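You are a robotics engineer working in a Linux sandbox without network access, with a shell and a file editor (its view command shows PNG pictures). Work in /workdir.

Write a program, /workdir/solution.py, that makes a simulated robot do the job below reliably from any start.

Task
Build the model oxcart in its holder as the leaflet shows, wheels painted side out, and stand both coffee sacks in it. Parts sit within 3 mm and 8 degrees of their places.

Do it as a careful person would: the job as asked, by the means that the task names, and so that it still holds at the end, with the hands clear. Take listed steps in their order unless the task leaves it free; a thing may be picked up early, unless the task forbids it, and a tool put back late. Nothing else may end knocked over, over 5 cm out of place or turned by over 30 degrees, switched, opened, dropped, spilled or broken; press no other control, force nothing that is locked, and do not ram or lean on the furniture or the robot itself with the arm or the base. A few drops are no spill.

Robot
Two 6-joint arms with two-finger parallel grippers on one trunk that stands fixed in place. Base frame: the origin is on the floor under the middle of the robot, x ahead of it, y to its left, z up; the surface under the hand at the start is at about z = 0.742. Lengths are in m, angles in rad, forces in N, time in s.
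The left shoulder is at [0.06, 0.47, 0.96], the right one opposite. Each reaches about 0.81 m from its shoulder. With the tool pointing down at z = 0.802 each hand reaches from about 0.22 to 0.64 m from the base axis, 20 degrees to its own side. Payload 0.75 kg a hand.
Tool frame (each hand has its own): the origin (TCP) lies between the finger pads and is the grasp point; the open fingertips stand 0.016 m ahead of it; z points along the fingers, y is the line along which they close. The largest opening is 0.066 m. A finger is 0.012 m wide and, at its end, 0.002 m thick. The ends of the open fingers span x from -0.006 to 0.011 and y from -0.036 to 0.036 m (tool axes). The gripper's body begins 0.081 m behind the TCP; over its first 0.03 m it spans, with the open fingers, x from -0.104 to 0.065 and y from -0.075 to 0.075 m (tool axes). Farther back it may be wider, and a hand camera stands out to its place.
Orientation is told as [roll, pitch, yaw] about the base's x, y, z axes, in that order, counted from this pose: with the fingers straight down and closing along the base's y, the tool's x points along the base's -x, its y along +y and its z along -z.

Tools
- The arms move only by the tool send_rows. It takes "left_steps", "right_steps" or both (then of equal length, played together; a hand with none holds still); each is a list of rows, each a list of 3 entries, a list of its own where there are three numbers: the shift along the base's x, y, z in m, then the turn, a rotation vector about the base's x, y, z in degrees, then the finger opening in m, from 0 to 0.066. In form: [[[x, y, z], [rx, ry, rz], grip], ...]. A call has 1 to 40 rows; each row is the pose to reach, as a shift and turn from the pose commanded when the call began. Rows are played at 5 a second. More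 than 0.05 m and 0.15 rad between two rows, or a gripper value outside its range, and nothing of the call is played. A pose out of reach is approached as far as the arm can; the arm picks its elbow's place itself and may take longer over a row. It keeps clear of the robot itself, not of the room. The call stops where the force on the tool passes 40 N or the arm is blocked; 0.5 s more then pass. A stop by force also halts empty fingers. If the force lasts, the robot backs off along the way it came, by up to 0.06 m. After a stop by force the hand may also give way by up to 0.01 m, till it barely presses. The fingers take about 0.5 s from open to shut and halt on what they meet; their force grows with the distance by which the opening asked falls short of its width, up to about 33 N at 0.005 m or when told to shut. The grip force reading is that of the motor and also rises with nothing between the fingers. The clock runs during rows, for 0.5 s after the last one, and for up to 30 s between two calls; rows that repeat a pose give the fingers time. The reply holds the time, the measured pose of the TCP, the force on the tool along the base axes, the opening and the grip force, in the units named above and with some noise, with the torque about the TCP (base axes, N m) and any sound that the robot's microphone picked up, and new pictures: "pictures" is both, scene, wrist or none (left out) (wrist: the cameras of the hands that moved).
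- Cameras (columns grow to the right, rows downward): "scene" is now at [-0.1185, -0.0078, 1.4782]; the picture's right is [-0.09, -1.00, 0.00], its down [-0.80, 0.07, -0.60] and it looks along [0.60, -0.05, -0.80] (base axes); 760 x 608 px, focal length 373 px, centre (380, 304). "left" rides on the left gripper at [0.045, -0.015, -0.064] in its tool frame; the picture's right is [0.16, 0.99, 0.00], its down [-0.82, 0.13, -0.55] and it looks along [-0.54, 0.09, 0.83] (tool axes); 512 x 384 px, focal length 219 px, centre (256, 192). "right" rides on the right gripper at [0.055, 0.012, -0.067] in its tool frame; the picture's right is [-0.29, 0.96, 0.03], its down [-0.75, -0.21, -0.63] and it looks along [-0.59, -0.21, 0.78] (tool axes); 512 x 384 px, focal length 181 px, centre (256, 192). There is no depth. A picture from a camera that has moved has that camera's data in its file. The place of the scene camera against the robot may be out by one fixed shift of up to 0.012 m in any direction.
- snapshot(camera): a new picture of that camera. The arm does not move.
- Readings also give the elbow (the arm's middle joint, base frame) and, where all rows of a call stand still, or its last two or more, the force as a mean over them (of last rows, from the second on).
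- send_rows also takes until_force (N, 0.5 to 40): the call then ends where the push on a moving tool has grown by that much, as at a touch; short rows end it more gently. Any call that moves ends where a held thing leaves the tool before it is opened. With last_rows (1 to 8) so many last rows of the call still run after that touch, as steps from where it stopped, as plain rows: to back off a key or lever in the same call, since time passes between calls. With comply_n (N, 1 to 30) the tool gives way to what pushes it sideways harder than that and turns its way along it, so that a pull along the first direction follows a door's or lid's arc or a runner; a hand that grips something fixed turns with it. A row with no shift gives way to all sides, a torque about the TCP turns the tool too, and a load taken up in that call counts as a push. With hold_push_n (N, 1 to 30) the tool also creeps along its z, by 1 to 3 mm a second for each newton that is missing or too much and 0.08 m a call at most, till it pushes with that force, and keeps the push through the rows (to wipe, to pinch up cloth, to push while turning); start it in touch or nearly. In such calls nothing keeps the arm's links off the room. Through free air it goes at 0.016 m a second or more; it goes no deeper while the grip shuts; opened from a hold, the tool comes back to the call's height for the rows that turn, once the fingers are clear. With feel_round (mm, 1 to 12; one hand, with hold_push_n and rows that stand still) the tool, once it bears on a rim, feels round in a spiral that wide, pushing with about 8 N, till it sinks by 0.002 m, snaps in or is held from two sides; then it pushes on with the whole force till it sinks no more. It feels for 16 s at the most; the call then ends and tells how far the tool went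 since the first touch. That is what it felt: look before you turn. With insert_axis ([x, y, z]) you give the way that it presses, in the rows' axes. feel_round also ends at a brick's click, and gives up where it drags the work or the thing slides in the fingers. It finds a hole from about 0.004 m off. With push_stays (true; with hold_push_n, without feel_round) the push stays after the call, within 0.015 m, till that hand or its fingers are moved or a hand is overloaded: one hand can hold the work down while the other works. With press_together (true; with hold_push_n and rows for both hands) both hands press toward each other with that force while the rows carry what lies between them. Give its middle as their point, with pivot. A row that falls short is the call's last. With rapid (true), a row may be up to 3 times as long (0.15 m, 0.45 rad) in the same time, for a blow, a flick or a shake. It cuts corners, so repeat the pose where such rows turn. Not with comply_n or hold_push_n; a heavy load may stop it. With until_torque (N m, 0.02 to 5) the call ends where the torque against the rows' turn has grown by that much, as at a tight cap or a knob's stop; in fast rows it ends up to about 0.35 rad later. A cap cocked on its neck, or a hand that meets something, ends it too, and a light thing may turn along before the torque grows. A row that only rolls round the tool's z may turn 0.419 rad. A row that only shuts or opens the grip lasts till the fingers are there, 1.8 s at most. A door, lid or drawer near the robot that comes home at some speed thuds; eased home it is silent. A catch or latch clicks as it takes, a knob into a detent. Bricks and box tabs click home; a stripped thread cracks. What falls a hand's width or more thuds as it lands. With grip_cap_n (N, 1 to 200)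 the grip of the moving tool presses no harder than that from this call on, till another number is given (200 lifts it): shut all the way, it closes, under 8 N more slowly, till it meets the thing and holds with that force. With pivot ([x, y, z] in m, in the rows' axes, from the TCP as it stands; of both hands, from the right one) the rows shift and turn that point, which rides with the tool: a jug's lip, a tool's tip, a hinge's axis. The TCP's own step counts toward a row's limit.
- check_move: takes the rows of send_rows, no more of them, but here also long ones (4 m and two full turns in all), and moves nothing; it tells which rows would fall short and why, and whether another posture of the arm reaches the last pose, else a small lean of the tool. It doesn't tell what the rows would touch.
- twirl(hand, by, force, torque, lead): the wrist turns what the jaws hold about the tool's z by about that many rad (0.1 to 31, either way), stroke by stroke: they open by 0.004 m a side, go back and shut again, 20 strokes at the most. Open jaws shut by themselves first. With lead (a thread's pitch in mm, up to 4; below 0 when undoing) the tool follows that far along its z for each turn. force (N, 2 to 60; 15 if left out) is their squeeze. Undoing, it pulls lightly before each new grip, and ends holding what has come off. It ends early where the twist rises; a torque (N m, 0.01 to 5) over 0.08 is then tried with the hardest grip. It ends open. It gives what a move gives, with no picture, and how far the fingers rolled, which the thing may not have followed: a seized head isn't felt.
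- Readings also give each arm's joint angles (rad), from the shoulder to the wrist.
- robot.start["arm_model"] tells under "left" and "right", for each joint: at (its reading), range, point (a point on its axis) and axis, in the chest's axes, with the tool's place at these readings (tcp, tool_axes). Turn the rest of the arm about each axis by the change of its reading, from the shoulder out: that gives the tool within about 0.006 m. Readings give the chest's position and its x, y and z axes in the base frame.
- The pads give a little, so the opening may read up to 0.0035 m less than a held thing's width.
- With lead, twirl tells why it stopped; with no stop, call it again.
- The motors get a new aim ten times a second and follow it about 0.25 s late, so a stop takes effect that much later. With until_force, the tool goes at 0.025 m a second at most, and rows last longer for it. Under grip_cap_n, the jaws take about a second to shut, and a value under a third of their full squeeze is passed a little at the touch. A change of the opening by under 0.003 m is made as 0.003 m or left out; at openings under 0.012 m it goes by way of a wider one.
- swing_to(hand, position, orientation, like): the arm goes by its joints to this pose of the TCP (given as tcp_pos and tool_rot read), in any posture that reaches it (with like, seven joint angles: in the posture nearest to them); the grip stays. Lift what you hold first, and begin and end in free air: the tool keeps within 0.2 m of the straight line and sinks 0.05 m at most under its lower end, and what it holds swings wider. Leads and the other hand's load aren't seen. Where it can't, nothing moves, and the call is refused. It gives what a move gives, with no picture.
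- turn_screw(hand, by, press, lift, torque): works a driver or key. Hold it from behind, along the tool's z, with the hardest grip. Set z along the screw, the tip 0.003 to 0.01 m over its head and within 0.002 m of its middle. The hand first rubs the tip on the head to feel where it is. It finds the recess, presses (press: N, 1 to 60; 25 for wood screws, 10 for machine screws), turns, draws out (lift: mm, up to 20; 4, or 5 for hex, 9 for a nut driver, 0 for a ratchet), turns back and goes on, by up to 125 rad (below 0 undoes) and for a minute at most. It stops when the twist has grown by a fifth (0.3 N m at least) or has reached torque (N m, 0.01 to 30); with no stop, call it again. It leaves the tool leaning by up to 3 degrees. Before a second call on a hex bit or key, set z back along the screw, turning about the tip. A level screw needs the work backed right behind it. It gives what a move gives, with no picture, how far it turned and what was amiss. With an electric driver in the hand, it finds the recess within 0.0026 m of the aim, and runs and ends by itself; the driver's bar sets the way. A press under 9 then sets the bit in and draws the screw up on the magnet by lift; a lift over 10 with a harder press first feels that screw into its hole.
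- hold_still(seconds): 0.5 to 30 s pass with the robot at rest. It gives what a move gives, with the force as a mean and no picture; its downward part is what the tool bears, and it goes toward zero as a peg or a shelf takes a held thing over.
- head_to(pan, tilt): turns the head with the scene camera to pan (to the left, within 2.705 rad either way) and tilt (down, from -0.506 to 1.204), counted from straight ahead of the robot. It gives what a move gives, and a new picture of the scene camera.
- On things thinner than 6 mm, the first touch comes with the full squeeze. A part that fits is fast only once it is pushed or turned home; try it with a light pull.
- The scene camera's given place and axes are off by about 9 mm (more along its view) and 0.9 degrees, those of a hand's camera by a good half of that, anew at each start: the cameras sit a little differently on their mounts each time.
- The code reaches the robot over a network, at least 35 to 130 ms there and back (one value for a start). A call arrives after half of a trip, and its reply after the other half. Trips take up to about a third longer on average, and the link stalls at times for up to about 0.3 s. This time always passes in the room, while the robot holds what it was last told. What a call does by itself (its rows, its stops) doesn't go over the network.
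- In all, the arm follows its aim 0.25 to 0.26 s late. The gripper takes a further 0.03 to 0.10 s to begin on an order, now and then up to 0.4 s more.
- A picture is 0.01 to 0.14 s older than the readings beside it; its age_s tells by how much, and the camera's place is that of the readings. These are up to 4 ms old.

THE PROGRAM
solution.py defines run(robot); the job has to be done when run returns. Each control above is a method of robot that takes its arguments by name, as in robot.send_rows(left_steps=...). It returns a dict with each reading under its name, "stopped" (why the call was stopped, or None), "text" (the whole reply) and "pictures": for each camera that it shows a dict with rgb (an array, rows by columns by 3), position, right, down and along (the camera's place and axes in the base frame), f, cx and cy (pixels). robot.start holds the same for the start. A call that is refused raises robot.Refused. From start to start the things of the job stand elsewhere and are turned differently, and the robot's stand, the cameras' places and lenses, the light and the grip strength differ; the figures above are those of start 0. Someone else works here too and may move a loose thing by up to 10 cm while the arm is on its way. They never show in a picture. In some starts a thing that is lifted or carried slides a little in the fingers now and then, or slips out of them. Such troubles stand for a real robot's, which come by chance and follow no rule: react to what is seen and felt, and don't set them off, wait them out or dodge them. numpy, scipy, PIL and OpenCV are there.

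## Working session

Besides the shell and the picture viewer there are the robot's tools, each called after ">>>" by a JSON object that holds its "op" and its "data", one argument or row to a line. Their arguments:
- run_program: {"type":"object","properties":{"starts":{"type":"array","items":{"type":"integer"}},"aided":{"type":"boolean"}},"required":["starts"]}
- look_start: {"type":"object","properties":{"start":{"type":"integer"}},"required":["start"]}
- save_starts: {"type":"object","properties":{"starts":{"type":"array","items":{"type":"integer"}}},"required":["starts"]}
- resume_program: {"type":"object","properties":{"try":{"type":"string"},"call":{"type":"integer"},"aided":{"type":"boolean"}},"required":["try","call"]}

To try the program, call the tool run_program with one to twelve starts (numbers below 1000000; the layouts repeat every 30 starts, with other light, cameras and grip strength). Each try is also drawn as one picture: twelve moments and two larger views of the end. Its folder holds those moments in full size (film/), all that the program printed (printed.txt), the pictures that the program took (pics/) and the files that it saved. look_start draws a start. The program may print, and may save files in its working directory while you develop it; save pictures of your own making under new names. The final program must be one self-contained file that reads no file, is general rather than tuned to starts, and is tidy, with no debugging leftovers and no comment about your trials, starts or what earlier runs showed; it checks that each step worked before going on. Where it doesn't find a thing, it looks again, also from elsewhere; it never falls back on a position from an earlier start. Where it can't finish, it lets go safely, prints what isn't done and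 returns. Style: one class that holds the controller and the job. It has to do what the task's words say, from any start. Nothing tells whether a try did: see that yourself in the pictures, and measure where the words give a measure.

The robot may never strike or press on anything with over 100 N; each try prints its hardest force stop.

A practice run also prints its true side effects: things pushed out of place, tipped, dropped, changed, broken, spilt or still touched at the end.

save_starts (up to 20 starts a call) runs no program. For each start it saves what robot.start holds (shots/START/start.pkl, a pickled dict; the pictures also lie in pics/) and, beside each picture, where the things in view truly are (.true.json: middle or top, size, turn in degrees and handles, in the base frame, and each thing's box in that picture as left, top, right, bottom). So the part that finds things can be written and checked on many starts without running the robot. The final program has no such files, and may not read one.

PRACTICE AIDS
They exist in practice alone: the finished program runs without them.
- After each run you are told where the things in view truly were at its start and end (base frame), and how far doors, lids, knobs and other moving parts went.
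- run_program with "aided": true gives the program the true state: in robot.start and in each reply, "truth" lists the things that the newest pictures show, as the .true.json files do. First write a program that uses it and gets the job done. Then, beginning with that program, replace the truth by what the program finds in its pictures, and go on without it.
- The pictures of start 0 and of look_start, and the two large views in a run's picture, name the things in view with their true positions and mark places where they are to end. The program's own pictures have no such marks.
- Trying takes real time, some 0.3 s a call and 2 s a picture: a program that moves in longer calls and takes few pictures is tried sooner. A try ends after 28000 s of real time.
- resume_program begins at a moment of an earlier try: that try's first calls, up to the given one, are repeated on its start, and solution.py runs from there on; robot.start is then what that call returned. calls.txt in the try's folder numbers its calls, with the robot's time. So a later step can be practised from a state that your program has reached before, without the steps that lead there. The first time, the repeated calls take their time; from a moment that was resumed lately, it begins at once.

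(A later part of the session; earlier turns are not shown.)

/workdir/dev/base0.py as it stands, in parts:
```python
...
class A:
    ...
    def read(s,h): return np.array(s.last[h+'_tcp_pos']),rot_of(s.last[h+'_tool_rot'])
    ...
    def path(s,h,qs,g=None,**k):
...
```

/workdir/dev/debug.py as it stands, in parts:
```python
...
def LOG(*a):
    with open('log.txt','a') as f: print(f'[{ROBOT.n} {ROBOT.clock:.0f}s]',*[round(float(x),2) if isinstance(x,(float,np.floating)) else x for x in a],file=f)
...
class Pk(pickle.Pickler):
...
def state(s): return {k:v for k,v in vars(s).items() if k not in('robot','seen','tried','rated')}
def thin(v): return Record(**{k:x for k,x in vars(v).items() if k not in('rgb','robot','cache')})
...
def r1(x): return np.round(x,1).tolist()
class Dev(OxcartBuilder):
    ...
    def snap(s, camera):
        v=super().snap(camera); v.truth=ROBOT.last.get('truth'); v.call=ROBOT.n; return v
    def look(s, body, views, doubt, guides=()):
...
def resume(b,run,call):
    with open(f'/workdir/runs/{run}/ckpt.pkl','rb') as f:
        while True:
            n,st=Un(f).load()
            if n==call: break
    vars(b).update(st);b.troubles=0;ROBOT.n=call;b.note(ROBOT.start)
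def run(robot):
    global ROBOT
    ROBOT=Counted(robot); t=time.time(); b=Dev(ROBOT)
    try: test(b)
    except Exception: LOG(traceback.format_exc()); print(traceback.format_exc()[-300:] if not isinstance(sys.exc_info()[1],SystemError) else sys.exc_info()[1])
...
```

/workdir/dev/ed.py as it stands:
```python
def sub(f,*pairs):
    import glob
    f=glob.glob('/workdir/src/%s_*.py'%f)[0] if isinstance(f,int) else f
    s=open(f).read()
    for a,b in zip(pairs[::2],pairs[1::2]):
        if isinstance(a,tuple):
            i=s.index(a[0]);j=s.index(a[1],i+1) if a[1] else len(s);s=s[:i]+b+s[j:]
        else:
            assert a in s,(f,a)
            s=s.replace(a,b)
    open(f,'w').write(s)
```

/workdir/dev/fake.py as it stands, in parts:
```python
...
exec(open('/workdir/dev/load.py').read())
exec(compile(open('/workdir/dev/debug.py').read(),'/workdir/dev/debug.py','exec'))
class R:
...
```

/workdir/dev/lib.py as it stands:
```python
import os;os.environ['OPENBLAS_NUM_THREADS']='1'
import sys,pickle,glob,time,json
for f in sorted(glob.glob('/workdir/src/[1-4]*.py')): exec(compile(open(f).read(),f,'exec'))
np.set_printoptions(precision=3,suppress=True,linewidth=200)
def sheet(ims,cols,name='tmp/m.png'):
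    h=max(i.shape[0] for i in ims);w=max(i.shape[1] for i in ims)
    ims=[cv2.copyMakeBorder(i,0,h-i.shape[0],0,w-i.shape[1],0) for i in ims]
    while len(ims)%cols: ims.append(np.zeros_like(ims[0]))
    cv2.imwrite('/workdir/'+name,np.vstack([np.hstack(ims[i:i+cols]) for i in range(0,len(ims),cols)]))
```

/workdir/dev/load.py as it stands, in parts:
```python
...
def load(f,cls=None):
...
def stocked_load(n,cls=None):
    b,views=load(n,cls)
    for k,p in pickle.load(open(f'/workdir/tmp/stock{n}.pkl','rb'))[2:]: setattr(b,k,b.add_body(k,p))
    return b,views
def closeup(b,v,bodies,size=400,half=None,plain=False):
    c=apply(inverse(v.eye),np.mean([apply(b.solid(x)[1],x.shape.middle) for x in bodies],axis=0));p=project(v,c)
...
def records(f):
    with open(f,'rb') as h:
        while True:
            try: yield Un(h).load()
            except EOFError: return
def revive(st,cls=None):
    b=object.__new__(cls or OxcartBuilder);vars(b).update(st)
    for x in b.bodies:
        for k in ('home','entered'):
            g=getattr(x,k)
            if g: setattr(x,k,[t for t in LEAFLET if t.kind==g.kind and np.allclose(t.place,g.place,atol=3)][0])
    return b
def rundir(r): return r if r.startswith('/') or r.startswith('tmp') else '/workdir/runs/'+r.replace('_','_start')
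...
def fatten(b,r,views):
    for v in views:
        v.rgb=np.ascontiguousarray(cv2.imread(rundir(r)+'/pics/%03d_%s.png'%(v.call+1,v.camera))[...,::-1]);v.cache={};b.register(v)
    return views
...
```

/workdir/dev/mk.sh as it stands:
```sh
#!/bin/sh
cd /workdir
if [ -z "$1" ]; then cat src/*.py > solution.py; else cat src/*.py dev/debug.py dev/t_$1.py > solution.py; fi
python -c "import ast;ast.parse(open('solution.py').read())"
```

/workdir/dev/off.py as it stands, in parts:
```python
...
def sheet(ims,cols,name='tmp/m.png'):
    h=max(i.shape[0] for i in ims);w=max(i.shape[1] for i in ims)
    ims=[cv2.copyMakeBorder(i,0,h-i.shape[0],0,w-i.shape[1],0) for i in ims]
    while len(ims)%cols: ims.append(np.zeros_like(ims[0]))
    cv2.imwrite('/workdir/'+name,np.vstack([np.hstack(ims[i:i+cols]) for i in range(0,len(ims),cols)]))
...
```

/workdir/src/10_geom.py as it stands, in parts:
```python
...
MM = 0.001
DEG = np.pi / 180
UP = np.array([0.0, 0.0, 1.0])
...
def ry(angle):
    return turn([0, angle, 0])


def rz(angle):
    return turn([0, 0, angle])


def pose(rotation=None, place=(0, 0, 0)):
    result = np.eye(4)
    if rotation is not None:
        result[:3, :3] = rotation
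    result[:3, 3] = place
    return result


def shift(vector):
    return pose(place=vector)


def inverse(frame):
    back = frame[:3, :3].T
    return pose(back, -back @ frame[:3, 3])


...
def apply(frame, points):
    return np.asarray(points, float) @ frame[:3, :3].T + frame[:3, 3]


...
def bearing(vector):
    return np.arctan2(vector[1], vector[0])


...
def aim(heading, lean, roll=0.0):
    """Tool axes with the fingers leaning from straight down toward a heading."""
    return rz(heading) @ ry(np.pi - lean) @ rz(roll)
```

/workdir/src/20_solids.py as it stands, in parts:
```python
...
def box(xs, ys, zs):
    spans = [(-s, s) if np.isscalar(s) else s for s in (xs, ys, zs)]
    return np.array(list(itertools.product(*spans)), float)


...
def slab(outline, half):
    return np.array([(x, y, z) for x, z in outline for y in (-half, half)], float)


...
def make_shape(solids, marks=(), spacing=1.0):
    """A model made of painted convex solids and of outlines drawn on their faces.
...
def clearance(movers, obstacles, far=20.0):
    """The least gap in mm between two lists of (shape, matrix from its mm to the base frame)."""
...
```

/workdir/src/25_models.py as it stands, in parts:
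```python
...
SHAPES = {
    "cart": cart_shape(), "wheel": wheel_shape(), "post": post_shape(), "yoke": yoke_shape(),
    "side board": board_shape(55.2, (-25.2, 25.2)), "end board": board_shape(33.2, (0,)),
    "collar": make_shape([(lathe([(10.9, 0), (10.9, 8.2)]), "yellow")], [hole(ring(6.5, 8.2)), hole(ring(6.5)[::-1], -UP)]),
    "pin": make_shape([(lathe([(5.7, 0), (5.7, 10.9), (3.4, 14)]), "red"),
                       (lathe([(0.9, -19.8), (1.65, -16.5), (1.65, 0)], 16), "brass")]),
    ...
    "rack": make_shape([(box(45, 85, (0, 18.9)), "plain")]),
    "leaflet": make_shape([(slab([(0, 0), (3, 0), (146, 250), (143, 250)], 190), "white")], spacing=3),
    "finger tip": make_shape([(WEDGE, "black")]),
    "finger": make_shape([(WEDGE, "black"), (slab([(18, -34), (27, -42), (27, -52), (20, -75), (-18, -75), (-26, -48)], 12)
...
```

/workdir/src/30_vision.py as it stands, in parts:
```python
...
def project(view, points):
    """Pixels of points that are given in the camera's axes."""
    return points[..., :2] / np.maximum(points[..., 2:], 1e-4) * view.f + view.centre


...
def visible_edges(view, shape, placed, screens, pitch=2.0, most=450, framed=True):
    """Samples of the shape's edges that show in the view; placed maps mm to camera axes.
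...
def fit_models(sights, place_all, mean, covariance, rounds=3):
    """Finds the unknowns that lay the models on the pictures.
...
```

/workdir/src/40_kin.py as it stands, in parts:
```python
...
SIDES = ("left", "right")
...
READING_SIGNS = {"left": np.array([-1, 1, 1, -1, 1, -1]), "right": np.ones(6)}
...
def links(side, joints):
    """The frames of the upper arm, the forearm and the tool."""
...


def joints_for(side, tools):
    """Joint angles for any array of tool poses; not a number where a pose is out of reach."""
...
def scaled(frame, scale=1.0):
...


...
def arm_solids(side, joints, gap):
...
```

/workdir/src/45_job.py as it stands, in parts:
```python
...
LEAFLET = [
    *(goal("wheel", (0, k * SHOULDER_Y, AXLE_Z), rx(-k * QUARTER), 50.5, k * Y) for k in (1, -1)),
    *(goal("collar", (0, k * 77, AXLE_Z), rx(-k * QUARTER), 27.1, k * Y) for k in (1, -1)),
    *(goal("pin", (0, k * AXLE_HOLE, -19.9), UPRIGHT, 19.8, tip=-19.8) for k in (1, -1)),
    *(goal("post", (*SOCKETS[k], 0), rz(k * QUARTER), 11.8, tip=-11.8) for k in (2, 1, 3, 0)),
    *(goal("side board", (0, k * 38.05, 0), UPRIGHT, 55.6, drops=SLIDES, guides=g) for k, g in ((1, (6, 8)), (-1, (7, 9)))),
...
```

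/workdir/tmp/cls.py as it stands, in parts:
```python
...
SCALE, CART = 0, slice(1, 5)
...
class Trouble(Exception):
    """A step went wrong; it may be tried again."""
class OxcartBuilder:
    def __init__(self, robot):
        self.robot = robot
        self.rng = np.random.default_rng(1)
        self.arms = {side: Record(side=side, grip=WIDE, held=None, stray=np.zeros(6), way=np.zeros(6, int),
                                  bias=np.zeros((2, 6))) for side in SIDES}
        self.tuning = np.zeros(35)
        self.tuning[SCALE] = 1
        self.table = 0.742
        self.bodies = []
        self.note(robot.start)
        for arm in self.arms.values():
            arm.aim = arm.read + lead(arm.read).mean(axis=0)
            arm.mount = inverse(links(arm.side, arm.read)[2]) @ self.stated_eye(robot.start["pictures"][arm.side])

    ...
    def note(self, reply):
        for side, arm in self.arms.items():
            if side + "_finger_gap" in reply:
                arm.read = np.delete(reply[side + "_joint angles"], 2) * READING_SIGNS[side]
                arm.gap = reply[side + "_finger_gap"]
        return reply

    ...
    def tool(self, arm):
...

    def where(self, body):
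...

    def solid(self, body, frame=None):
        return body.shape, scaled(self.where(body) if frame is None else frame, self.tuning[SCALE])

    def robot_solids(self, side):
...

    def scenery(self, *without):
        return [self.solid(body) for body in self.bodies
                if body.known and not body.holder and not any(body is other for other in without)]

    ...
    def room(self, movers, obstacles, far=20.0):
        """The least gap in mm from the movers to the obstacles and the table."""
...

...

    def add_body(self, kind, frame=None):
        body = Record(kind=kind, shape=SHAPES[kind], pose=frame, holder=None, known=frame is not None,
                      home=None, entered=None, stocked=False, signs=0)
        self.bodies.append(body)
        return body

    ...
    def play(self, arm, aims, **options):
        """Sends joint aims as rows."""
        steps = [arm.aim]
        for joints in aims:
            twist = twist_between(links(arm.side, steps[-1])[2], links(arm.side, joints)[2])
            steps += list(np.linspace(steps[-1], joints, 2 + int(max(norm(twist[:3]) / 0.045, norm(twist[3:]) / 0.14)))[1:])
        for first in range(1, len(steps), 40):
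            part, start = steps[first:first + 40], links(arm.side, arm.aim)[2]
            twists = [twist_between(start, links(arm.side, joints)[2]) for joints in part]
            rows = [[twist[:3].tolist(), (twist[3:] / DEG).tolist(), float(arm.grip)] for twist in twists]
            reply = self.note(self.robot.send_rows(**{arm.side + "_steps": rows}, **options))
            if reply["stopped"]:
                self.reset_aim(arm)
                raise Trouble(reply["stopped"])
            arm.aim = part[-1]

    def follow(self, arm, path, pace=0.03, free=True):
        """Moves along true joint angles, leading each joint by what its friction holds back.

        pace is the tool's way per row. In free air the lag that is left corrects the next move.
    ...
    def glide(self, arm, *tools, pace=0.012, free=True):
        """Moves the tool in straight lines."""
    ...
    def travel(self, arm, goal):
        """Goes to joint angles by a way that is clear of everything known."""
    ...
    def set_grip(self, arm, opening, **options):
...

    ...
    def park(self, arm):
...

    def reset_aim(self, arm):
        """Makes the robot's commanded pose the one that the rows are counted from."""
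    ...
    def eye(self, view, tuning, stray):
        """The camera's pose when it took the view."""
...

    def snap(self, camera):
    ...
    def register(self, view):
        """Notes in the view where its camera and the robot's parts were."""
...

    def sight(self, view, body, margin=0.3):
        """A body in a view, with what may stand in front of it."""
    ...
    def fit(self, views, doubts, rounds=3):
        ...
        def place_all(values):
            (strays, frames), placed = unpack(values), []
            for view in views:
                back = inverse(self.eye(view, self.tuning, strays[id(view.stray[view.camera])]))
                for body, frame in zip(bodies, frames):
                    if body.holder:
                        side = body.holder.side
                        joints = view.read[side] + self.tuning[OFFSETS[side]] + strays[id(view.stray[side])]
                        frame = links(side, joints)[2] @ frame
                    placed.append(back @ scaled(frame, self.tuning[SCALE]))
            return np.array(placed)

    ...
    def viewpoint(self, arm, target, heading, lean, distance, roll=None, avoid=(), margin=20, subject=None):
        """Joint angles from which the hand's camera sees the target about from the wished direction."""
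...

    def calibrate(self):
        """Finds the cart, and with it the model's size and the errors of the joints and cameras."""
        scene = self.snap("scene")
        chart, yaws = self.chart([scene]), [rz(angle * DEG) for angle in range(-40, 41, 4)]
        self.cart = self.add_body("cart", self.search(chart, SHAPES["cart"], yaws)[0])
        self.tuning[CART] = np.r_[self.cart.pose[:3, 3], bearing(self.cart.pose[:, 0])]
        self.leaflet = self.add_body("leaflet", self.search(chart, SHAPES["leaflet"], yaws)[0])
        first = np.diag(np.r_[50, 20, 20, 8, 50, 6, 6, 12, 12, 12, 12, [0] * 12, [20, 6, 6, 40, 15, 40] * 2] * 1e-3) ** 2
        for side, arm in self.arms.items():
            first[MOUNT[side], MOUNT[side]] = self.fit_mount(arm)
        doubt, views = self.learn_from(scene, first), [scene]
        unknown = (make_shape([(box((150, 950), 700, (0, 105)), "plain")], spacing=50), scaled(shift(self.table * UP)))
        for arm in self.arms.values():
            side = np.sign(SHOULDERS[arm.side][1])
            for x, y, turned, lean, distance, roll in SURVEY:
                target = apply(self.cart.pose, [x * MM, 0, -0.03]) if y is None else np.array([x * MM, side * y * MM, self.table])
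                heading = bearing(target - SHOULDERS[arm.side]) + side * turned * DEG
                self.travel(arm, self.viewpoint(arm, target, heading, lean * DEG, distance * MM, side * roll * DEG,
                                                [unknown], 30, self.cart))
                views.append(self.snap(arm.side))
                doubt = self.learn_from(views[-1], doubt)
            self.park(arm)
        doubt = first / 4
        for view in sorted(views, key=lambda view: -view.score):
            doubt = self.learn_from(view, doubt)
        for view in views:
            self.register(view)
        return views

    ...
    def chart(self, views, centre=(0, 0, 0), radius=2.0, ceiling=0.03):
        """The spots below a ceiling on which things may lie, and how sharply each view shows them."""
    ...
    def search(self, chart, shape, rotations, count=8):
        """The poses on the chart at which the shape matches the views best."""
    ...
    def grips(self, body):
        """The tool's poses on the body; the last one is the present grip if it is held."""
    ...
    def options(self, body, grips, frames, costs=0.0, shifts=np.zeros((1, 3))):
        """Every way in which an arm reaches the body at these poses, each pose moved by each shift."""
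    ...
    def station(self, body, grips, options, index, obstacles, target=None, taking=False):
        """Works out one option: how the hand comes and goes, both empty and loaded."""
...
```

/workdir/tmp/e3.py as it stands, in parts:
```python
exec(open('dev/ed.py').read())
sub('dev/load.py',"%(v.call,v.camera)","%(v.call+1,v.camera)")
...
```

View /workdir/tmp/m.png

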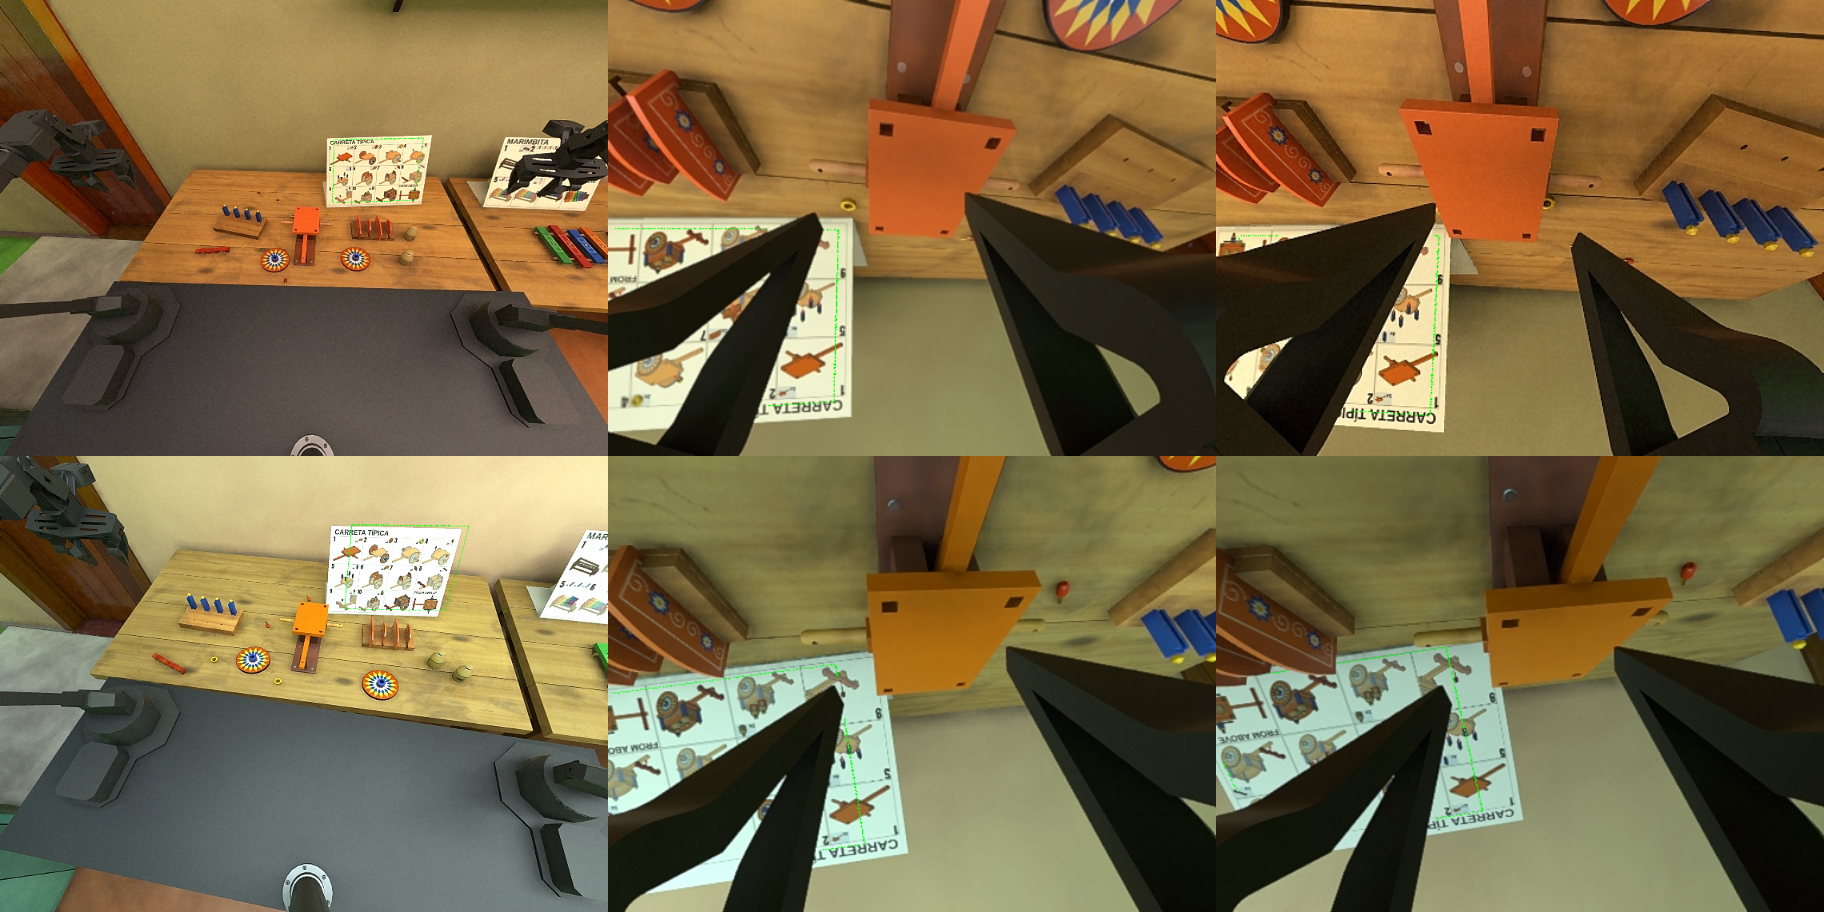

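```bash
cd /workdir && rm -f tmp/m.png; cat > tmp/t.py <<'EOF'
exec(open('/workdir/dev/load.py').read())
card=make_shape([(box((0,1),210,(0,300)),'white')],spacing=3)
L=make_shape([(box((0,1),210,(0,300))@ry(25*DEG).T,'white')],spacing=3)
for n in (0,1,2,10,12,20,24):
    b,views=stocked_load(n);b.leaflet.known=False
    f=b.search(b.chart(views[:1]),L,[rz(a*DEG) for a in range(-40,41,3)])[0]
    b.leaflet.pose=f;b.leaflet.shape=L
    S=[b.sight(v,b.leaflet) for v in views]
    for s in S: s.shape=card
    def pl(p): return np.array([inverse(v.eye)@scaled(pose(rz(p[3])@ry(p[4]),p[:3]))*[1,p[5],p[6],1] for v in views])
    p=np.r_[f[:3,3],bearing(f[:,0]),25*DEG,1,1]
    for k in (1,.4): p,c=fit_models(S,pl,p,np.diag([.01,.01,.002,.03,.05,.03,.03])**2*k*k,4)
    print(n,b.tuning[0].round(3),(p[:3]-f[:3,3])*1e3,p[3:5]/DEG,p[5:]*[420,300],np.mean([s.score for s in S if s.count>30]).round(2),apply(inverse(b.cart.pose),p[:3])*1e3)
EOF
python tmp/t.py
```

```text
0 1.034 [-8.53  0.73  3.72] [12.56 30.05] [431.64 309.58] 0.94 [ 156.2  -212.37  -82.8 ]
1 0.929 [  0.93 -14.85   2.95] [ 2.8  29.75] [410.7  293.08] 0.87 [ 128.08 -349.53  -74.75]
2 1.022 [45.37 17.12  3.95] [-13.95  30.04] [396.78 283.1 ] 0.93 [ 160.32 -315.13  -81.57]
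10 0.972 [-35.37 -11.71   2.56] [ 5.4 29.3] [429.21 305.17] 0.93 [ 175.92 -293.53  -78.8 ]
12 0.97 [-17.76   8.77   2.94] [ 7.43 29.69] [402.7  282.74] 0.86 [ 130.71 -239.56  -78.22]
20 0.923 [-50.33 -22.73   0.33] [ 4.11 23.97] [437.28 294.14] 0.62 [ 182.45 -321.83  -76.91]
24 1.021 [-49.78  10.78   3.97] [ 0.31 29.8 ] [417.69 323.95] 0.9 [ 151.14 -243.99  -81.5 ]
```

```bash
cd /workdir && cat > tmp/e4.py <<'EOF'
exec(open('dev/ed.py').read())
sub(25,'''    "leaflet": make_shape([(slab([(0, 0), (3, 0), (146, 250), (143, 250)], 190), "white")], spacing=3),
''','''    "leaflet": make_shape([(slab([(0, 3), (0, 0), (150, 260), (149, 261)], 210), "white")], spacing=3),
    "base plate": make_shape([(box((-100, 176), 620, (790, 838)), "black")], spacing=15),
''')
sub(50,'''        return body.shape, scaled(self.where(body) if frame is None else frame, self.tuning[SCALE])''',
'''        return body.shape, scaled(self.where(body) if frame is None else frame, body.size or self.tuning[SCALE])''',
'''        return [self.solid(body) for body in self.bodies
                if body.known and not body.holder and not any(body is other for other in without)]''',
'''        return [self.solid(body) for body in self.bodies
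                if body.known and not body.holder and not any(body is other for other in without)]''',
'''    def add_body(self, kind, frame=None):''','''    def add_body(self, kind, frame=None, size=None):''',
'''stocked=False, signs=0)''','''stocked=False, signs=0, size=size)''',
'''        self.bodies = []
''','''        self.bodies = []
        self.add_body("base plate", np.eye(4), 1)
''',
'''                arm.read = np.delete(reply[side + "_joint angles"], 2) * READING_SIGNS[side]
''','''                coarse = np.delete(reply[side + "_joint angles"], 2) * READING_SIGNS[side]
                fine = joints_for(side, pose(links(side, coarse)[2][:3, :3], reply[side + "_tcp_pos"]))
                arm.read = fine if np.abs(fine - coarse).max() < 0.004 else coarse
''',
'''            if reply["stopped"]:
                self.reset_aim(arm)
                raise Trouble(reply["stopped"])
            arm.aim = part[-1]
''','''            arm.aim = part[-1]
            if reply["stopped"] or np.abs(arm.aim - arm.read).max() > 0.12:
                self.reset_aim(arm)
                raise Trouble(reply["stopped"] or "the arm is held back")
''')
sub(60,'''        self.leaflet = self.add_body("leaflet", self.search(chart, SHAPES["leaflet"], yaws)[0])
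''','',
'''        unknown = (make_shape''','''        self.leaflet = self.add_body("leaflet")
        self.fit_leaflet(views, self.search(self.chart(views), SHAPES["leaflet"], yaws))
        unknown = (make_shape''',
'''        for view in views:
            self.register(view)
        return views''','''        for view in views:
            self.register(view)
        self.fit_leaflet(views, [self.leaflet.pose])
        return views''',
'''    def calibrate(self):''','''    def fit_leaflet(self, views, frames):
        """Finds the place and size of the leaflet, which stands in the arms' way."""
        def place_all(values):
            matrix = scaled(pose(rz(values[2]), [*values[:2], self.table]), values[3])
            return np.array([inverse(view.eye) @ matrix for view in views])

        results = []
        for self.leaflet.pose in frames:
            sights = [self.sight(view, self.leaflet) for view in views]
            values = np.r_[self.leaflet.pose[:2, 3], bearing(self.leaflet.pose[:, 0]), self.leaflet.size or 1]
            for doubt in (1, 0.4):
                values, _ = fit_models(sights, place_all, values, np.diag([0.015, 0.015, 0.04, 0.04]) ** 2 * doubt ** 2)
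            results.append((sum(sight.score * sight.count for sight in sights), values))
        x, y, yaw, self.leaflet.size = max(results, key=lambda result: result[0])[1]
        self.leaflet.pose, self.leaflet.known = pose(rz(yaw), [x, y, self.table]), True

    def calibrate(self):''')
sub('dev/debug.py',"v.call=ROBOT.n; return v","v.call=ROBOT.n; os.makedirs('v',exist_ok=True); cv2.imwrite('v/%d.png'%v.call,v.rgb); return v")
sub('dev/load.py',"cv2.imread(rundir(r)+'/pics/%03d_%s.png'%(v.call+1,v.camera))[...,::-1]","cv2.imread(rundir(r)+'/v/%d.png'%v.call)")
sub('dev/load.py',"    return b,views\ndef closeup","    if os.path.exists(f'/workdir/tmp/leaf{n}.pkl'): b.leaflet.pose,b.leaflet.size=pickle.load(open(f'/workdir/tmp/leaf{n}.pkl','rb'))\n    return b,views\ndef closeup")
EOF
python tmp/e4.py; cat > tmp/t.py <<'EOF'
exec(open('/workdir/dev/load.py').read())
for n in [0,1,2,6,8,10,11,12,13,20,22,23,24,25]:
    b,views=load(n);b.leaflet.known=False;t=time.time()
    b.fit_leaflet(views[:1],b.search(b.chart(views[:1]),SHAPES['leaflet'],[rz(a*DEG) for a in range(-40,41,4)]));p=b.leaflet.pose;s=b.leaflet.size
    b.fit_leaflet(views,[p]);print(n,round(s,3),round(b.leaflet.size,3),(b.leaflet.pose-p)[:2,3]*1e3,apply(inverse(b.cart.pose),b.leaflet.pose[:3,3])[:2]*1e3,round(time.time()-t))
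    pickle.dump((b.leaflet.pose,b.leaflet.size),open(f'tmp/leaf{n}.pkl','wb'))
EOF
python tmp/t.py
```

```text
0 1.041 1.038 [-2.7   0.63] [ 159.33 -214.36] 5
1 0.98 0.983 [-0.11 -1.83] [ 130.05 -351.31] 5
2 0.949 0.946 [-0.55  0.03] [ 162.75 -316.59] 5
6 1.069 1.076 [ 0.3 -2.5] [ 157.81 -306.68] 5
8 0.934 0.942 [ 0.66 -3.05] [ 206.64 -335.09] 5
10 1.023 1.024 [ 1.58 -0.92] [ 177.44 -294.33] 4
11 1.033 1.031 [-1.98 -0.5 ] [ 109.81 -281.79] 5
12 0.947 0.949 [-1.55 -1.98] [ 131.44 -237.63] 5
13 0.957 0.963 [ 0.96 -3.12] [ 199.68 -304.74] 5
20 1.03 1.036 [ 0.02 -2.54] [ 161.58 -319.29] 5
22 1.015 1.017 [-2.1  -0.33] [ 131.9  -254.06] 5
23 0.951 0.956 [-1.21 -2.02] [ 196.57 -231.91] 5
24 1.089 1.097 [-1.07 -1.85] [ 154.89 -265.88] 5
25 0.943 0.946 [-0.3  -0.67] [ 130.33 -329.79] 5
```

```bash
cd /workdir && cat > tmp/e5.py <<'EOF'
exec(open('dev/ed.py').read())
sub(60,'''
        self.fit_leaflet(views, [self.leaflet.pose])''','',
'''        self.leaflet = self.add_body("leaflet")
        self.fit_leaflet(views, self.search(self.chart(views), SHAPES["leaflet"], yaws))
''','''        self.find_leaflet(scene, yaws)
''',
('    def fit_leaflet(','    def calibrate('),'''    def find_leaflet(self, view, yaws):
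        """Finds the place and size of the leaflet, which stands in the arms' way."""
        def place_all(values):
            return (inverse(view.eye) @ scaled(pose(rz(values[2]), [*values[:2], self.table]), values[3]))[None]

        self.register(view)
        leaflet, results = self.add_body("leaflet"), []
        for frame in self.search(self.chart([view]), leaflet.shape, yaws):
            leaflet.pose = frame
            sight, values = self.sight(view, leaflet), np.r_[frame[:2, 3], bearing(frame[:, 0]), 1]
            for doubt in (1, 0.4):
                values, _ = fit_models([sight], place_all, values, np.diag([0.015, 0.015, 0.04, 0.04]) ** 2 * doubt ** 2)
            results.append((sight.score * sight.count, values))
        x, y, yaw, leaflet.size = max(results, key=lambda result: result[0])[1]
        leaflet.pose, leaflet.known = pose(rz(yaw), [x, y, self.table]), True
        return leaflet

''',
'''        self.find_leaflet(scene, yaws)
''','''        leaflet = self.find_leaflet(scene, yaws)
''',
'''        for view in views:
            self.register(view)
        return views''','''        leaflet.pose = self.eye(scene, self.tuning, 0) @ inverse(first_eye) @ leaflet.pose
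        for view in views:
            self.register(view)
        return views''',
'''        leaflet = self.find_leaflet(scene, yaws)
''','''        leaflet, first_eye = self.find_leaflet(scene, yaws), scene.eye
''')
EOF
python tmp/e5.py; cat > tmp/reach.py <<'EOF'
exec(open('/workdir/dev/load.py').read())
for n in map(int,sys.argv[1:]):
    b,views=stocked_load(n)
    for x in b.bodies:
        if x.kind not in('pin','collar','yoke','sack','wheel'): continue
        g=b.grips(x);o=b.options(x,g,[x.pose]);obs=b.scenery(x);ok=False
        for i in np.argsort(o.cost):
            if np.isfinite(b.station(x,g,o,i,obs,None,True).cost): ok=True;break
        if ok: continue
        rel=inverse(b.cart.pose)@x.pose
        print(n,x.kind,x.pose[:2,3].round(3).tolist(),'rel',(rel[:2,3]/b.mm).round(),'axis',round(bearing(x.pose[:,2 if x.kind=='pin' else 0])/DEG),'options',len(o.cost))
        P=apply(x.pose,x.shape.core*b.mm);P[2]=b.table+.004;w={'pin':.02,'collar':.03,'yoke':.024}[x.kind]
        for side in SIDES:
            line=''
            for h in range(-180,180,15):
                best=None
                for l in range(0,56,5):
                    for r in (0,np.pi):
                        R=aim(h*DEG,l*DEG,r);T=pose(R,P-R@[.0035,0,.015]);q=joints_for(side,T)
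                        if not np.isfinite(q).all(): continue
                        S=arm_solids(side,q,w)[:4]
                        c=min([(b.room(S[2:],[],20),'T')]+[(clearance(S,[b.solid(y)],20),y.kind[:2]) for y in b.bodies if y is not x])
                        if best is None or c>best: best=c
                if best: line+=f'{h}:{best[0]:.0f}{best[1]} '
            if line: print('   ',side[0],line)
EOF
(python tmp/reach.py 0 1 2 6 8 10 11 > tmp/a.txt & python tmp/reach.py 12 13 20 22 23 24 25 > tmp/b.txt; wait); cat tmp/a.txt tmp/b.txt
```

```text
1 collar [0.475, 0.207] rel [ 36. 181.] axis 0 options 0
    l -180:2po -165:-1po -150:-1po -135:2bl -120:2bl -105:5bl -90:9bl -75:11po -60:4po -45:0po -30:-3po -15:-1po 0:1po 15:2bl 30:5bl 45:7ca 60:5bl 75:8bl 90:12bl 105:16ca 120:13ca 135:11bl 150:7bl 165:4bl 
1 collar [0.571, -0.007] rel [117. -58.] axis -4 options 0
    l -75:-13ca -60:-12ca -45:-15ca -30:-11ca -15:-15ca 
    r 15:-11ca 30:-11ca 45:-11ca 60:-11en 75:-10si 
1 pin [0.605, 0.118] rel [166.  72.] axis 139 options 4
    l -90:12yo -75:20T -60:15ca -45:9ca -30:6ca -15:16ca 0:11ca 15:-8ca 
2 pin [0.612, 0.129] rel [98. 47.] axis -120 options 8
    l -75:-4ca -60:-8ca -45:-8ca -30:-11ca -15:-10ca 0:-10ca 15:-11ca 
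2 pin [0.718, 0.276] rel [191. 198.] axis 7 options 2
    l -45:20bl -30:20T -15:20T 0:20T 15:14T 
6 pin [0.555, 0.046] rel [ 57. 106.] axis -111 options 22
    l -90:11po -75:-2po -60:5ca -45:-3ca -30:-7ca -15:-5ca 0:-7ca 
    r 15:-12ca 30:-13ca 45:-16ca 60:-12ca 75:-16ca 
8 yoke [0.539, -0.025] rel [98. 61.] axis 163 options 28
    l -75:3ca -60:-1ca -45:-8ca -30:-11ca -15:-11ca 
    r 0:-16ca 15:-12ca 30:-7ca 45:-13ca 60:-10ca 75:-11ca 90:-11ca 
8 collar [0.357, -0.124] rel [-82. -59.] axis 1 options 0
    l -105:-18ca -90:-10ca -75:-9ca -60:-12ca -45:-11ca -30:-9ca -15:-5ca 
    r -180:-10ca -165:-5ca -150:0ca -135:-1ca -120:-4ca -105:-9ca -90:-10ca -75:-9ca -60:-11ca -45:-11ca -30:-6ca -15:-2ca 0:1ca 15:1ca 30:3ca 45:3ca 60:7ca 75:10ca 90:11ca 105:4ca 120:-2ca 135:-9ca 150:-8ca 165:-11ca 
8 pin [0.693, 0.195] rel [235. 305.] axis 46 options 0
    l -60:6T -45:20T -30:20T -15:20T 0:20T 15:-3T 
10 collar [0.586, -0.053] rel [120. -87.] axis -2 options 0
    r 0:-11ca 15:-7ca 30:-4ca 45:7ca 60:14ca 75:12si 
11 collar [0.511, -0.075] rel [-83. -96.] axis -1 options 0
    l -75:-15ca -60:-12ca -45:-11ca -30:-5ca 
    r -30:-2ca -15:1ca 0:4ca 15:15ca 30:20T 45:20T 60:20T 75:20T 90:20T 105:20T 120:19ca 
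12 pin [0.685, 0.141] rel [183.  34.] axis -152 options 0
    l -60:2ca -45:-3ca -30:-2ca -15:-1ca 0:-2ca 
12 pin [0.621, 0.155] rel [117.  49.] axis 22 options 15
    l -75:11ca -60:4ca -45:-1ca -30:-3ca -15:-2ca 0:-9ca 15:-10ca 
13 pin [0.496, 0.128] rel [-46.  74.] axis -99 options 74
    l -180:-6ca -165:-7ca -150:-10ca -135:-9ca -120:-6ca -105:-4ca -90:4ca -75:10ca -60:13ca -45:10co -30:8ca -15:0ca 0:-6ca 15:-7ca 30:-8ca 45:-10ca 60:-11ca 75:-10ca 90:-7ca 105:-10ca 120:-10ca 135:-12ca 150:-9ca 165:-9ca 
    r 60:-16ca 
20 collar [0.586, -0.031] rel [142. -53.] axis -4 options 0
    l -60:-18ca -45:-17ca -30:-17ca 
    r 15:-7ca 30:-7ca 45:-7ca 60:3ca 75:12le 
20 collar [0.477, -0.039] rel [ 23. -55.] axis -9 options 0
    l -90:-11ca -75:-14ca -60:-14ca -45:-16ca -30:-12ca -15:-12ca 0:-17ca 
    r -30:-10ca -15:-10ca 0:-9ca 15:-10ca 30:-9ca 45:-6ca 60:2ca 75:-0ca 90:-4ca 105:-6ca 120:-7ca 
22 collar [0.621, 0.036] rel [90. 51.] axis -4 options 14
    l -60:-8ca -45:-7ca -30:-11ca -15:-11ca 
23 collar [0.621, 0.035] rel [ 84. -58.] axis -3 options 8
    l -60:-19ca -45:-11ca -30:-16ca -15:-19ca 
23 pin [0.611, 0.001] rel [ 70. -92.] axis 150 options 2
    l -60:-11ca -45:-16ca -30:-16ca -15:-24ca 
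    r 30:-12ca 45:-12ca 60:0ca 
24 collar [0.487, -0.148] rel [-30. -67.] axis 0 options 136
    r -180:-7ca -165:-9ca -150:-10ca -135:-12ca -120:-10ca -105:-10ca -90:-10ca -75:-11ca -60:-10ca -45:-9ca -30:-9ca -15:-8ca 0:-6ca 15:3ca 30:2ca 45:7ca 60:3ca 75:-3T 90:-10ca 105:-7ca 120:-6ca 135:-9ca 150:-7ca 165:-6ca 
25 collar [0.487, 0.037] rel [ 39. -63.] axis -3 options 96
    l -105:-12ca -90:-10ca -75:-11ca -60:-11ca -45:-11ca -30:-12ca -15:-11ca 0:-10ca 15:-7ca 
    r 15:-10ca 30:-9ca 45:-4ca 60:-6ca 75:-8ca 90:-3ca 
25 pin [0.249, 0.095] rel [-213.  -23.] axis 90 options 97
    l -180:-5ca -165:-0ca -150:5ca -135:-1ca -120:-5ca -105:-2ca -90:-3ba -75:-10ca -60:-9ca -45:-6ca -30:-6ca -15:-7ca 0:-4ca 15:0ba 30:5ca 45:1ca 60:-5ca 75:-6ca 90:-3ba 105:9ca 120:1ca 135:-6ca 150:-8ca 165:-7ca 
    r 0:-6ba 15:0ba 30:0ba 45:1ca 60:-5ba 75:-7ca 90:-3ba 105:9ca 120:6T 135:-6ca 
```

```bash
cd /workdir && cat > dev/t_probe.py <<'EOF'
def test(b):
    resume(b,'014_start10',67)
    L,R=b.arms['left'],b.arms['right']
    b.add_body('base plate',np.eye(4),1)
    for x in b.bodies:
        if not hasattr(x,'size'): x.size=None
    b.set_grip(L,0.02)
    P=np.array([.36,0.0,1.05])
    for k,roll in enumerate((0,90,180)):
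        b.travel(L,joints_for('left',pose(aim(-60*DEG,50*DEG,roll*DEG*.9),P)))
        c=apply(b.tool(L),[0,0,-.07])
        b.travel(R,b.viewpoint(R,c,35*DEG,80*DEG,.22,margin=30))
        v=b.snap('right')
        with open('looks.pkl','ab') as f: Pk(f).dump((ROBOT.n,state(b),None,[thin(v)],0,0))
        b.park(R)
    b.park(L)
    # touch the top of the bed with the hand's sides
    for lean,roll,back in ((0,0,0),(85,180,.03),(85,180,.06),(85,180,.09),(85,180,.12),(85,180,.15),(85,0,.09),(85,0,.105),(85,0,.12),(85,0,.15)):
        top=apply(b.cart.pose,[0,.05*b.tuning[0],0]);h=bearing(b.cart.pose[:,0])-np.pi/2
        Rr=aim(h,(lean or 20)*DEG,roll*DEG);T=pose(Rr,top+rz(h)@[(back or .04)-.017,0,0])
        z0=.03 if lean==0 else .075 if roll else .115
        try:
            b.travel(L,joints_for('left',shift((z0+.01)*UP)@T));out=[]
            for z in np.arange(z0,-.02,-.006):
                b.glide(L,shift(z*UP)@T,free=False);e=b.tool(L)[2,3]-top[2];out.append((round(z*1e3),round(e*1e3)))
                if e-z>.012: break
            LOG(lean,roll,back,out[-6:],'rel',r1(apply(inverse(b.tool(L)),top)*1e3))
            v=b.snap('scene')
            b.glide(L,shift((z0+.01)*UP)@T)
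        except Trouble as t: LOG(lean,roll,back,t)
EOF
dev/mk.sh probe
```

```text
(no output)
```

>>> {"op": "resume_program", "data": {
  "try": "014_start10",
  "call": 67,
  "aided": true
}}

```text
start 10: the program crashed; ended at 137 s after 0 calls; force stops 0; side effects: none; picture: runs/015_start10/film.png
truly, at the start (base frame, m): painted wheel middle [0.33, 0.141, 0.744], turned 3.0 degrees; painted wheel middle [0.343, -0.156, 0.744], turned 120.0 degrees; axle collar middle [0.592, -0.06, 0.736], turned -95.0 degrees; grooved post middle [0.548, 0.367, 0.783], turned 77.0 degrees; grooved post middle [0.537, 0.32, 0.783], turned 77.0 degrees; grooved post middle [0.525, 0.273, 0.783], turned 77.0 degrees; grooved post middle [0.514, 0.225, 0.783], turned 77.0 degrees; linchpin middle [0.723, 0.257, 0.738], turned 167.0 degrees; linchpin middle [0.234, 0.096, 0.738], turned 89.0 degrees; linchpin middle [0.676, 0.158, 0.738], turned -167.0 degrees; side board middle [0.485, -0.179, 0.767], turned -1.0 degrees; side board middle [0.483, -0.257, 0.767], turned -1.0 degrees; end board middle [0.484, -0.218, 0.767], turned 179.0 degrees; end board middle [0.483, -0.296, 0.767], turned 179.0 degrees; ox yoke middle [0.364, 0.383, 0.743], turned 97.0 degrees; little coffee sack middle [0.336, -0.333, 0.766], turned -130.0 degrees
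truly, at the end (base frame, m): painted wheel middle [0.33, 0.141, 0.744], turned 3.0 degrees; painted wheel middle [0.343, -0.156, 0.744], turned 120.0 degrees; axle collar middle [0.592, -0.06, 0.736], turned -95.0 degrees; grooved post middle [0.548, 0.367, 0.783], turned 77.0 degrees; grooved post middle [0.537, 0.32, 0.783], turned 77.0 degrees; grooved post middle [0.525, 0.273, 0.783], turned 77.0 degrees; grooved post middle [0.514, 0.225, 0.783], turned 77.0 degrees; linchpin middle [0.723, 0.257, 0.738], turned 167.0 degrees; linchpin middle [0.234, 0.096, 0.738], turned 89.0 degrees; linchpin middle [0.676, 0.158, 0.738], turned -167.0 degrees; side board middle [0.485, -0.179, 0.767], turned -1.0 degrees; side board middle [0.483, -0.257, 0.767], turned -1.0 degrees; end board middle [0.484, -0.218, 0.767], turned 179.0 degrees; end board middle [0.483, -0.296, 0.767], turned 179.0 degrees; ox yoke middle [0.364, 0.383, 0.743], turned 97.0 degrees; little coffee sack middle [0.336, -0.333, 0.766], turned -130.0 degrees
Traceback (most recent call last):
  File "solution.py", line 1830, in run
    ROBOT=Counted(robot); t=time.time(); b=Dev(ROBOT)
                                           ~~~^^^^^^^
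  File "solution.py", line 728, in __init__
    arm.mount = inverse(links(arm.side, arm.read)[2]) @ self.stated_eye(robot.start["pictures"][arm.side])
                                                                        ~~~~~~~~~~~~~~~~~~~~~~~^^^^^^^^^^
KeyError: 'left'
```

```bash
cd /workdir && python - <<'EOF'
exec(open('dev/ed.py').read())
sub('dev/debug.py',"b=Dev(ROBOT)","b=Dev(ROBOT) if robot.start.get('clock',0)<1 else object.__new__(Dev); b.robot=ROBOT",
"vars(b).update(st);b.troubles=0;ROBOT.n=call;b.note(ROBOT.start)","""vars(b).update(st);b.troubles=0;ROBOT.n=call;b.note(ROBOT.start)
    for x in b.bodies:
        for k in ('home','entered'):
            g=getattr(x,k)
            if g: setattr(x,k,[t for t in LEAFLET if t.kind==g.kind and np.allclose(t.place,g.place,atol=3)][0])""")
EOF
dev/mk.sh probe
```

```text
(no output)
```

>>> {"op": "resume_program", "data": {
  "try": "014_start10",
  "call": 67,
  "aided": true
}}

```text
start 10: the program ran to its end; ended at 377 s after 141 calls; force stops 0; side effects: none; picture: runs/016_start10/film.png
truly, at the start (base frame, m): painted wheel middle [0.33, 0.141, 0.744], turned 3.0 degrees; painted wheel middle [0.343, -0.156, 0.744], turned 120.0 degrees; axle collar middle [0.592, -0.06, 0.736], turned -95.0 degrees; grooved post middle [0.548, 0.367, 0.783], turned 77.0 degrees; grooved post middle [0.537, 0.32, 0.783], turned 77.0 degrees; grooved post middle [0.525, 0.273, 0.783], turned 77.0 degrees; grooved post middle [0.514, 0.225, 0.783], turned 77.0 degrees; linchpin middle [0.723, 0.257, 0.738], turned 167.0 degrees; linchpin middle [0.234, 0.096, 0.738], turned 89.0 degrees; linchpin middle [0.676, 0.158, 0.738], turned -167.0 degrees; side board middle [0.485,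 -0.179, 0.767], turned -1.0 degrees; side board middle [0.483, -0.257, 0.767], turned -1.0 degrees; end board middle [0.484, -0.218, 0.767], turned 179.0 degrees; end board middle [0.483, -0.296, 0.767], turned 179.0 degrees; ox yoke middle [0.364, 0.383, 0.743], turned 97.0 degrees; little coffee sack middle [0.336, -0.333, 0.766], turned -130.0 degrees
truly, at the end (base frame, m): painted wheel middle [0.33, 0.141, 0.744], turned 3.0 degrees; axle collar middle [0.568, 0.09, 0.736], turned 1.0 degrees; painted wheel middle [0.343, -0.156, 0.744], turned 120.0 degrees; axle collar middle [0.592, -0.06, 0.736], turned -95.0 degrees; grooved post middle [0.548, 0.367, 0.783], turned 77.0 degrees; grooved post middle [0.537, 0.32, 0.783], turned 77.0 degrees; grooved post middle [0.525, 0.273, 0.783], turned 77.0 degrees; grooved post middle [0.514, 0.225, 0.783], turned 77.0 degrees; linchpin middle [0.723, 0.257, 0.738], turned 167.0 degrees; linchpin middle [0.234, 0.096, 0.738], turned 89.0 degrees; linchpin middle [0.676, 0.158, 0.738], turned -167.0 degrees; side board middle [0.485, -0.179, 0.767], turned -1.0 degrees; side board middle [0.483, -0.257, 0.767], turned -1.0 degrees; end board middle [0.484, -0.218, 0.767], turned 179.0 degrees; end board middle [0.483, -0.296, 0.767], turned 179.0 degrees; ox yoke middle [0.364, 0.383, 0.743], turned 97.0 degrees
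calls 208 clock 377 real 184 wait 182 cpu 3
```

```bash
cd /workdir && cat runs/016_start10/log.txt | cut -c1-220; rm -f tmp/m.png; cat > tmp/t.py <<'EOF'
exec(open('/workdir/dev/load.py').read())
ims=[]
for n,st,_,views,_,_ in records('runs/016_start10/looks.pkl'):
    b=revive(st);v=fatten(b,'016_10',views)[0]
    im=cv2.resize(np.uint8(255*(v.rgb[...,::-1]/255.)**.6),None,fx=1.3,fy=1.3,interpolation=cv2.INTER_CUBIC)
    for sh,m in b.robot_solids('left')[:3]:
        e=visible_edges(v,sh,inverse(v.eye)@m,(),most=3000)
        for p in e.pixel: cv2.circle(im,tuple(np.rint((p+.5)*1.3-.5).astype(int)),1,(0,255,0),-1)
    ims.append(im)
sheet(ims,3)
EOF
python tmp/t.py
```

```text
[89 216s] 0 0 0 [(30, 31), (24, 26), (18, 19), (12, 19), (6, 19)] rel [29.9, -3.0, 8.8]
[104 240s] 85 180 0.03 [(39, 38), (33, 33), (27, 26), (21, 22), (15, 22), (9, 23)] rel [-24.0, 4.9, -9.9]
[119 259s] 85 180 0.06 [(39, 40), (33, 33), (27, 27), (21, 21), (15, 22), (9, 23)] rel [-26.5, 5.0, -39.1]
[126 268s] 85 180 0.09 [(75, 76), (69, 70), (63, 71), (57, 72)] rel [-76.7, 2.9, -66.3]
[132 276s] 85 180 0.12 [(75, 80), (69, 80), (63, 81)] rel [-87.9, 1.8, -95.9]
[136 281s] 85 180 0.15 [(75, 108)] rel [-114.8, 0.2, -128.9]
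[158 314s] 85 0 0.09 [(37, 36), (31, 29), (25, 24), (19, 24), (13, 24), (7, 25)] rel [29.6, -2.3, -71.3]
[174 334s] 85 0 0.1 [(73, 72), (67, 65), (61, 60), (55, 57), (49, 57), (43, 57)] rel [63.2, 0.2, -82.5]
[190 354s] 85 0 0.12 [(73, 73), (67, 67), (61, 61), (55, 58), (49, 58), (43, 59)] rel [65.8, -1.3, -98.7]
[206 375s] 85 0 0.15 [(73, 74), (67, 68), (61, 61), (55, 58), (49, 59), (43, 60)] rel [67.6, -1.7, -129.2]
```

View /workdir/tmp/m.png

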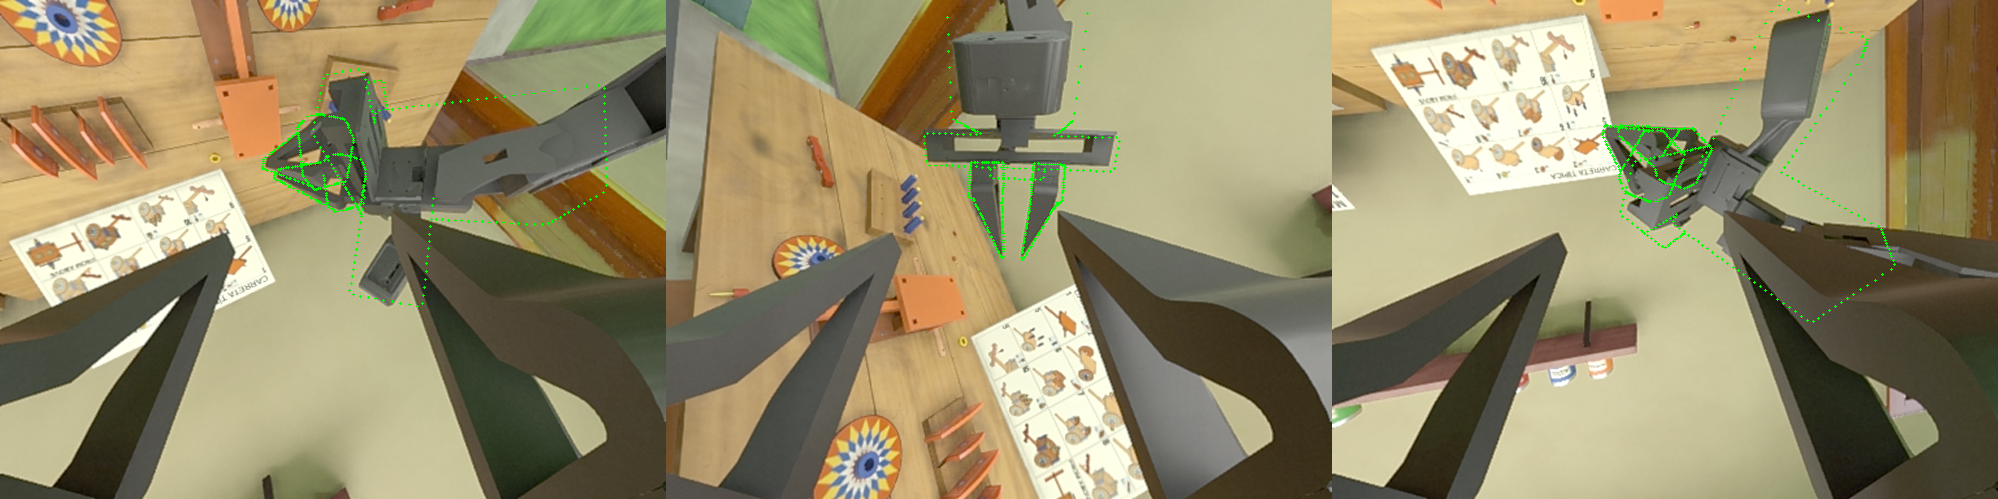

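```bash
cd /workdir && rm -f tmp/m.png; cat > tmp/t.py <<'EOF'
exec(open('/workdir/dev/load.py').read())
M=[]
for n in range(30):
    b=OxcartBuilder(Record(start=pickle.load(open(f'shots/{n}/start.pkl','rb'))));M.append([a.mount[:3,3]*1e3 for a in b.arms.values()])
M=np.array(M);print(M[10],M.min(axis=(0,1)),M.max(axis=(0,1)),M.mean(axis=(0,1)))
ims=[]
for n,st,_,views,_,_ in records('runs/016_start10/looks.pkl'):
    b=revive(st);v=fatten(b,'016_10',views)[0];T=inverse(v.eye)@b.tool(b.arms['left']);c=project(v,apply(T,[0,0,-.07]));k=3.5
    Mx=np.array([[k,0,330-k*c[0]],[0,k,330-k*c[1]]]);im=cv2.warpAffine(np.uint8(255*(v.rgb[...,::-1]/255.)**.6),Mx,(660,660),flags=cv2.INTER_CUBIC)
    B=box((-20,64),75,(-81,-96))
    for i,j in itertools.combinations(range(8),2):
        if (B[i]!=B[j]).sum()==1: cv2.line(im,*[tuple(np.rint(Mx@np.r_[project(v,apply(T,B[m]*MM)),1]).astype(int)) for m in (i,j)],(0,255,0) if B[i,0]<0 and B[j,0]<0 else (0,0,255),1)
    ims.append(im);print(inverse(T)[:3,3]*1e3)
sheet(ims,3)
EOF
python tmp/t.py
```

```text
[[ 55.83 -11.42 -67.59]
 [ 45.34  10.1  -63.95]] [ 42.82 -20.62 -69.22] [ 57.46  19.71 -57.17] [ 50.38  -0.3  -65.56]
[-105.28 -182.04 -137.6 ]
[-219.45    7.69  -80.05]
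[ -79.26  189.04 -153.42]
```

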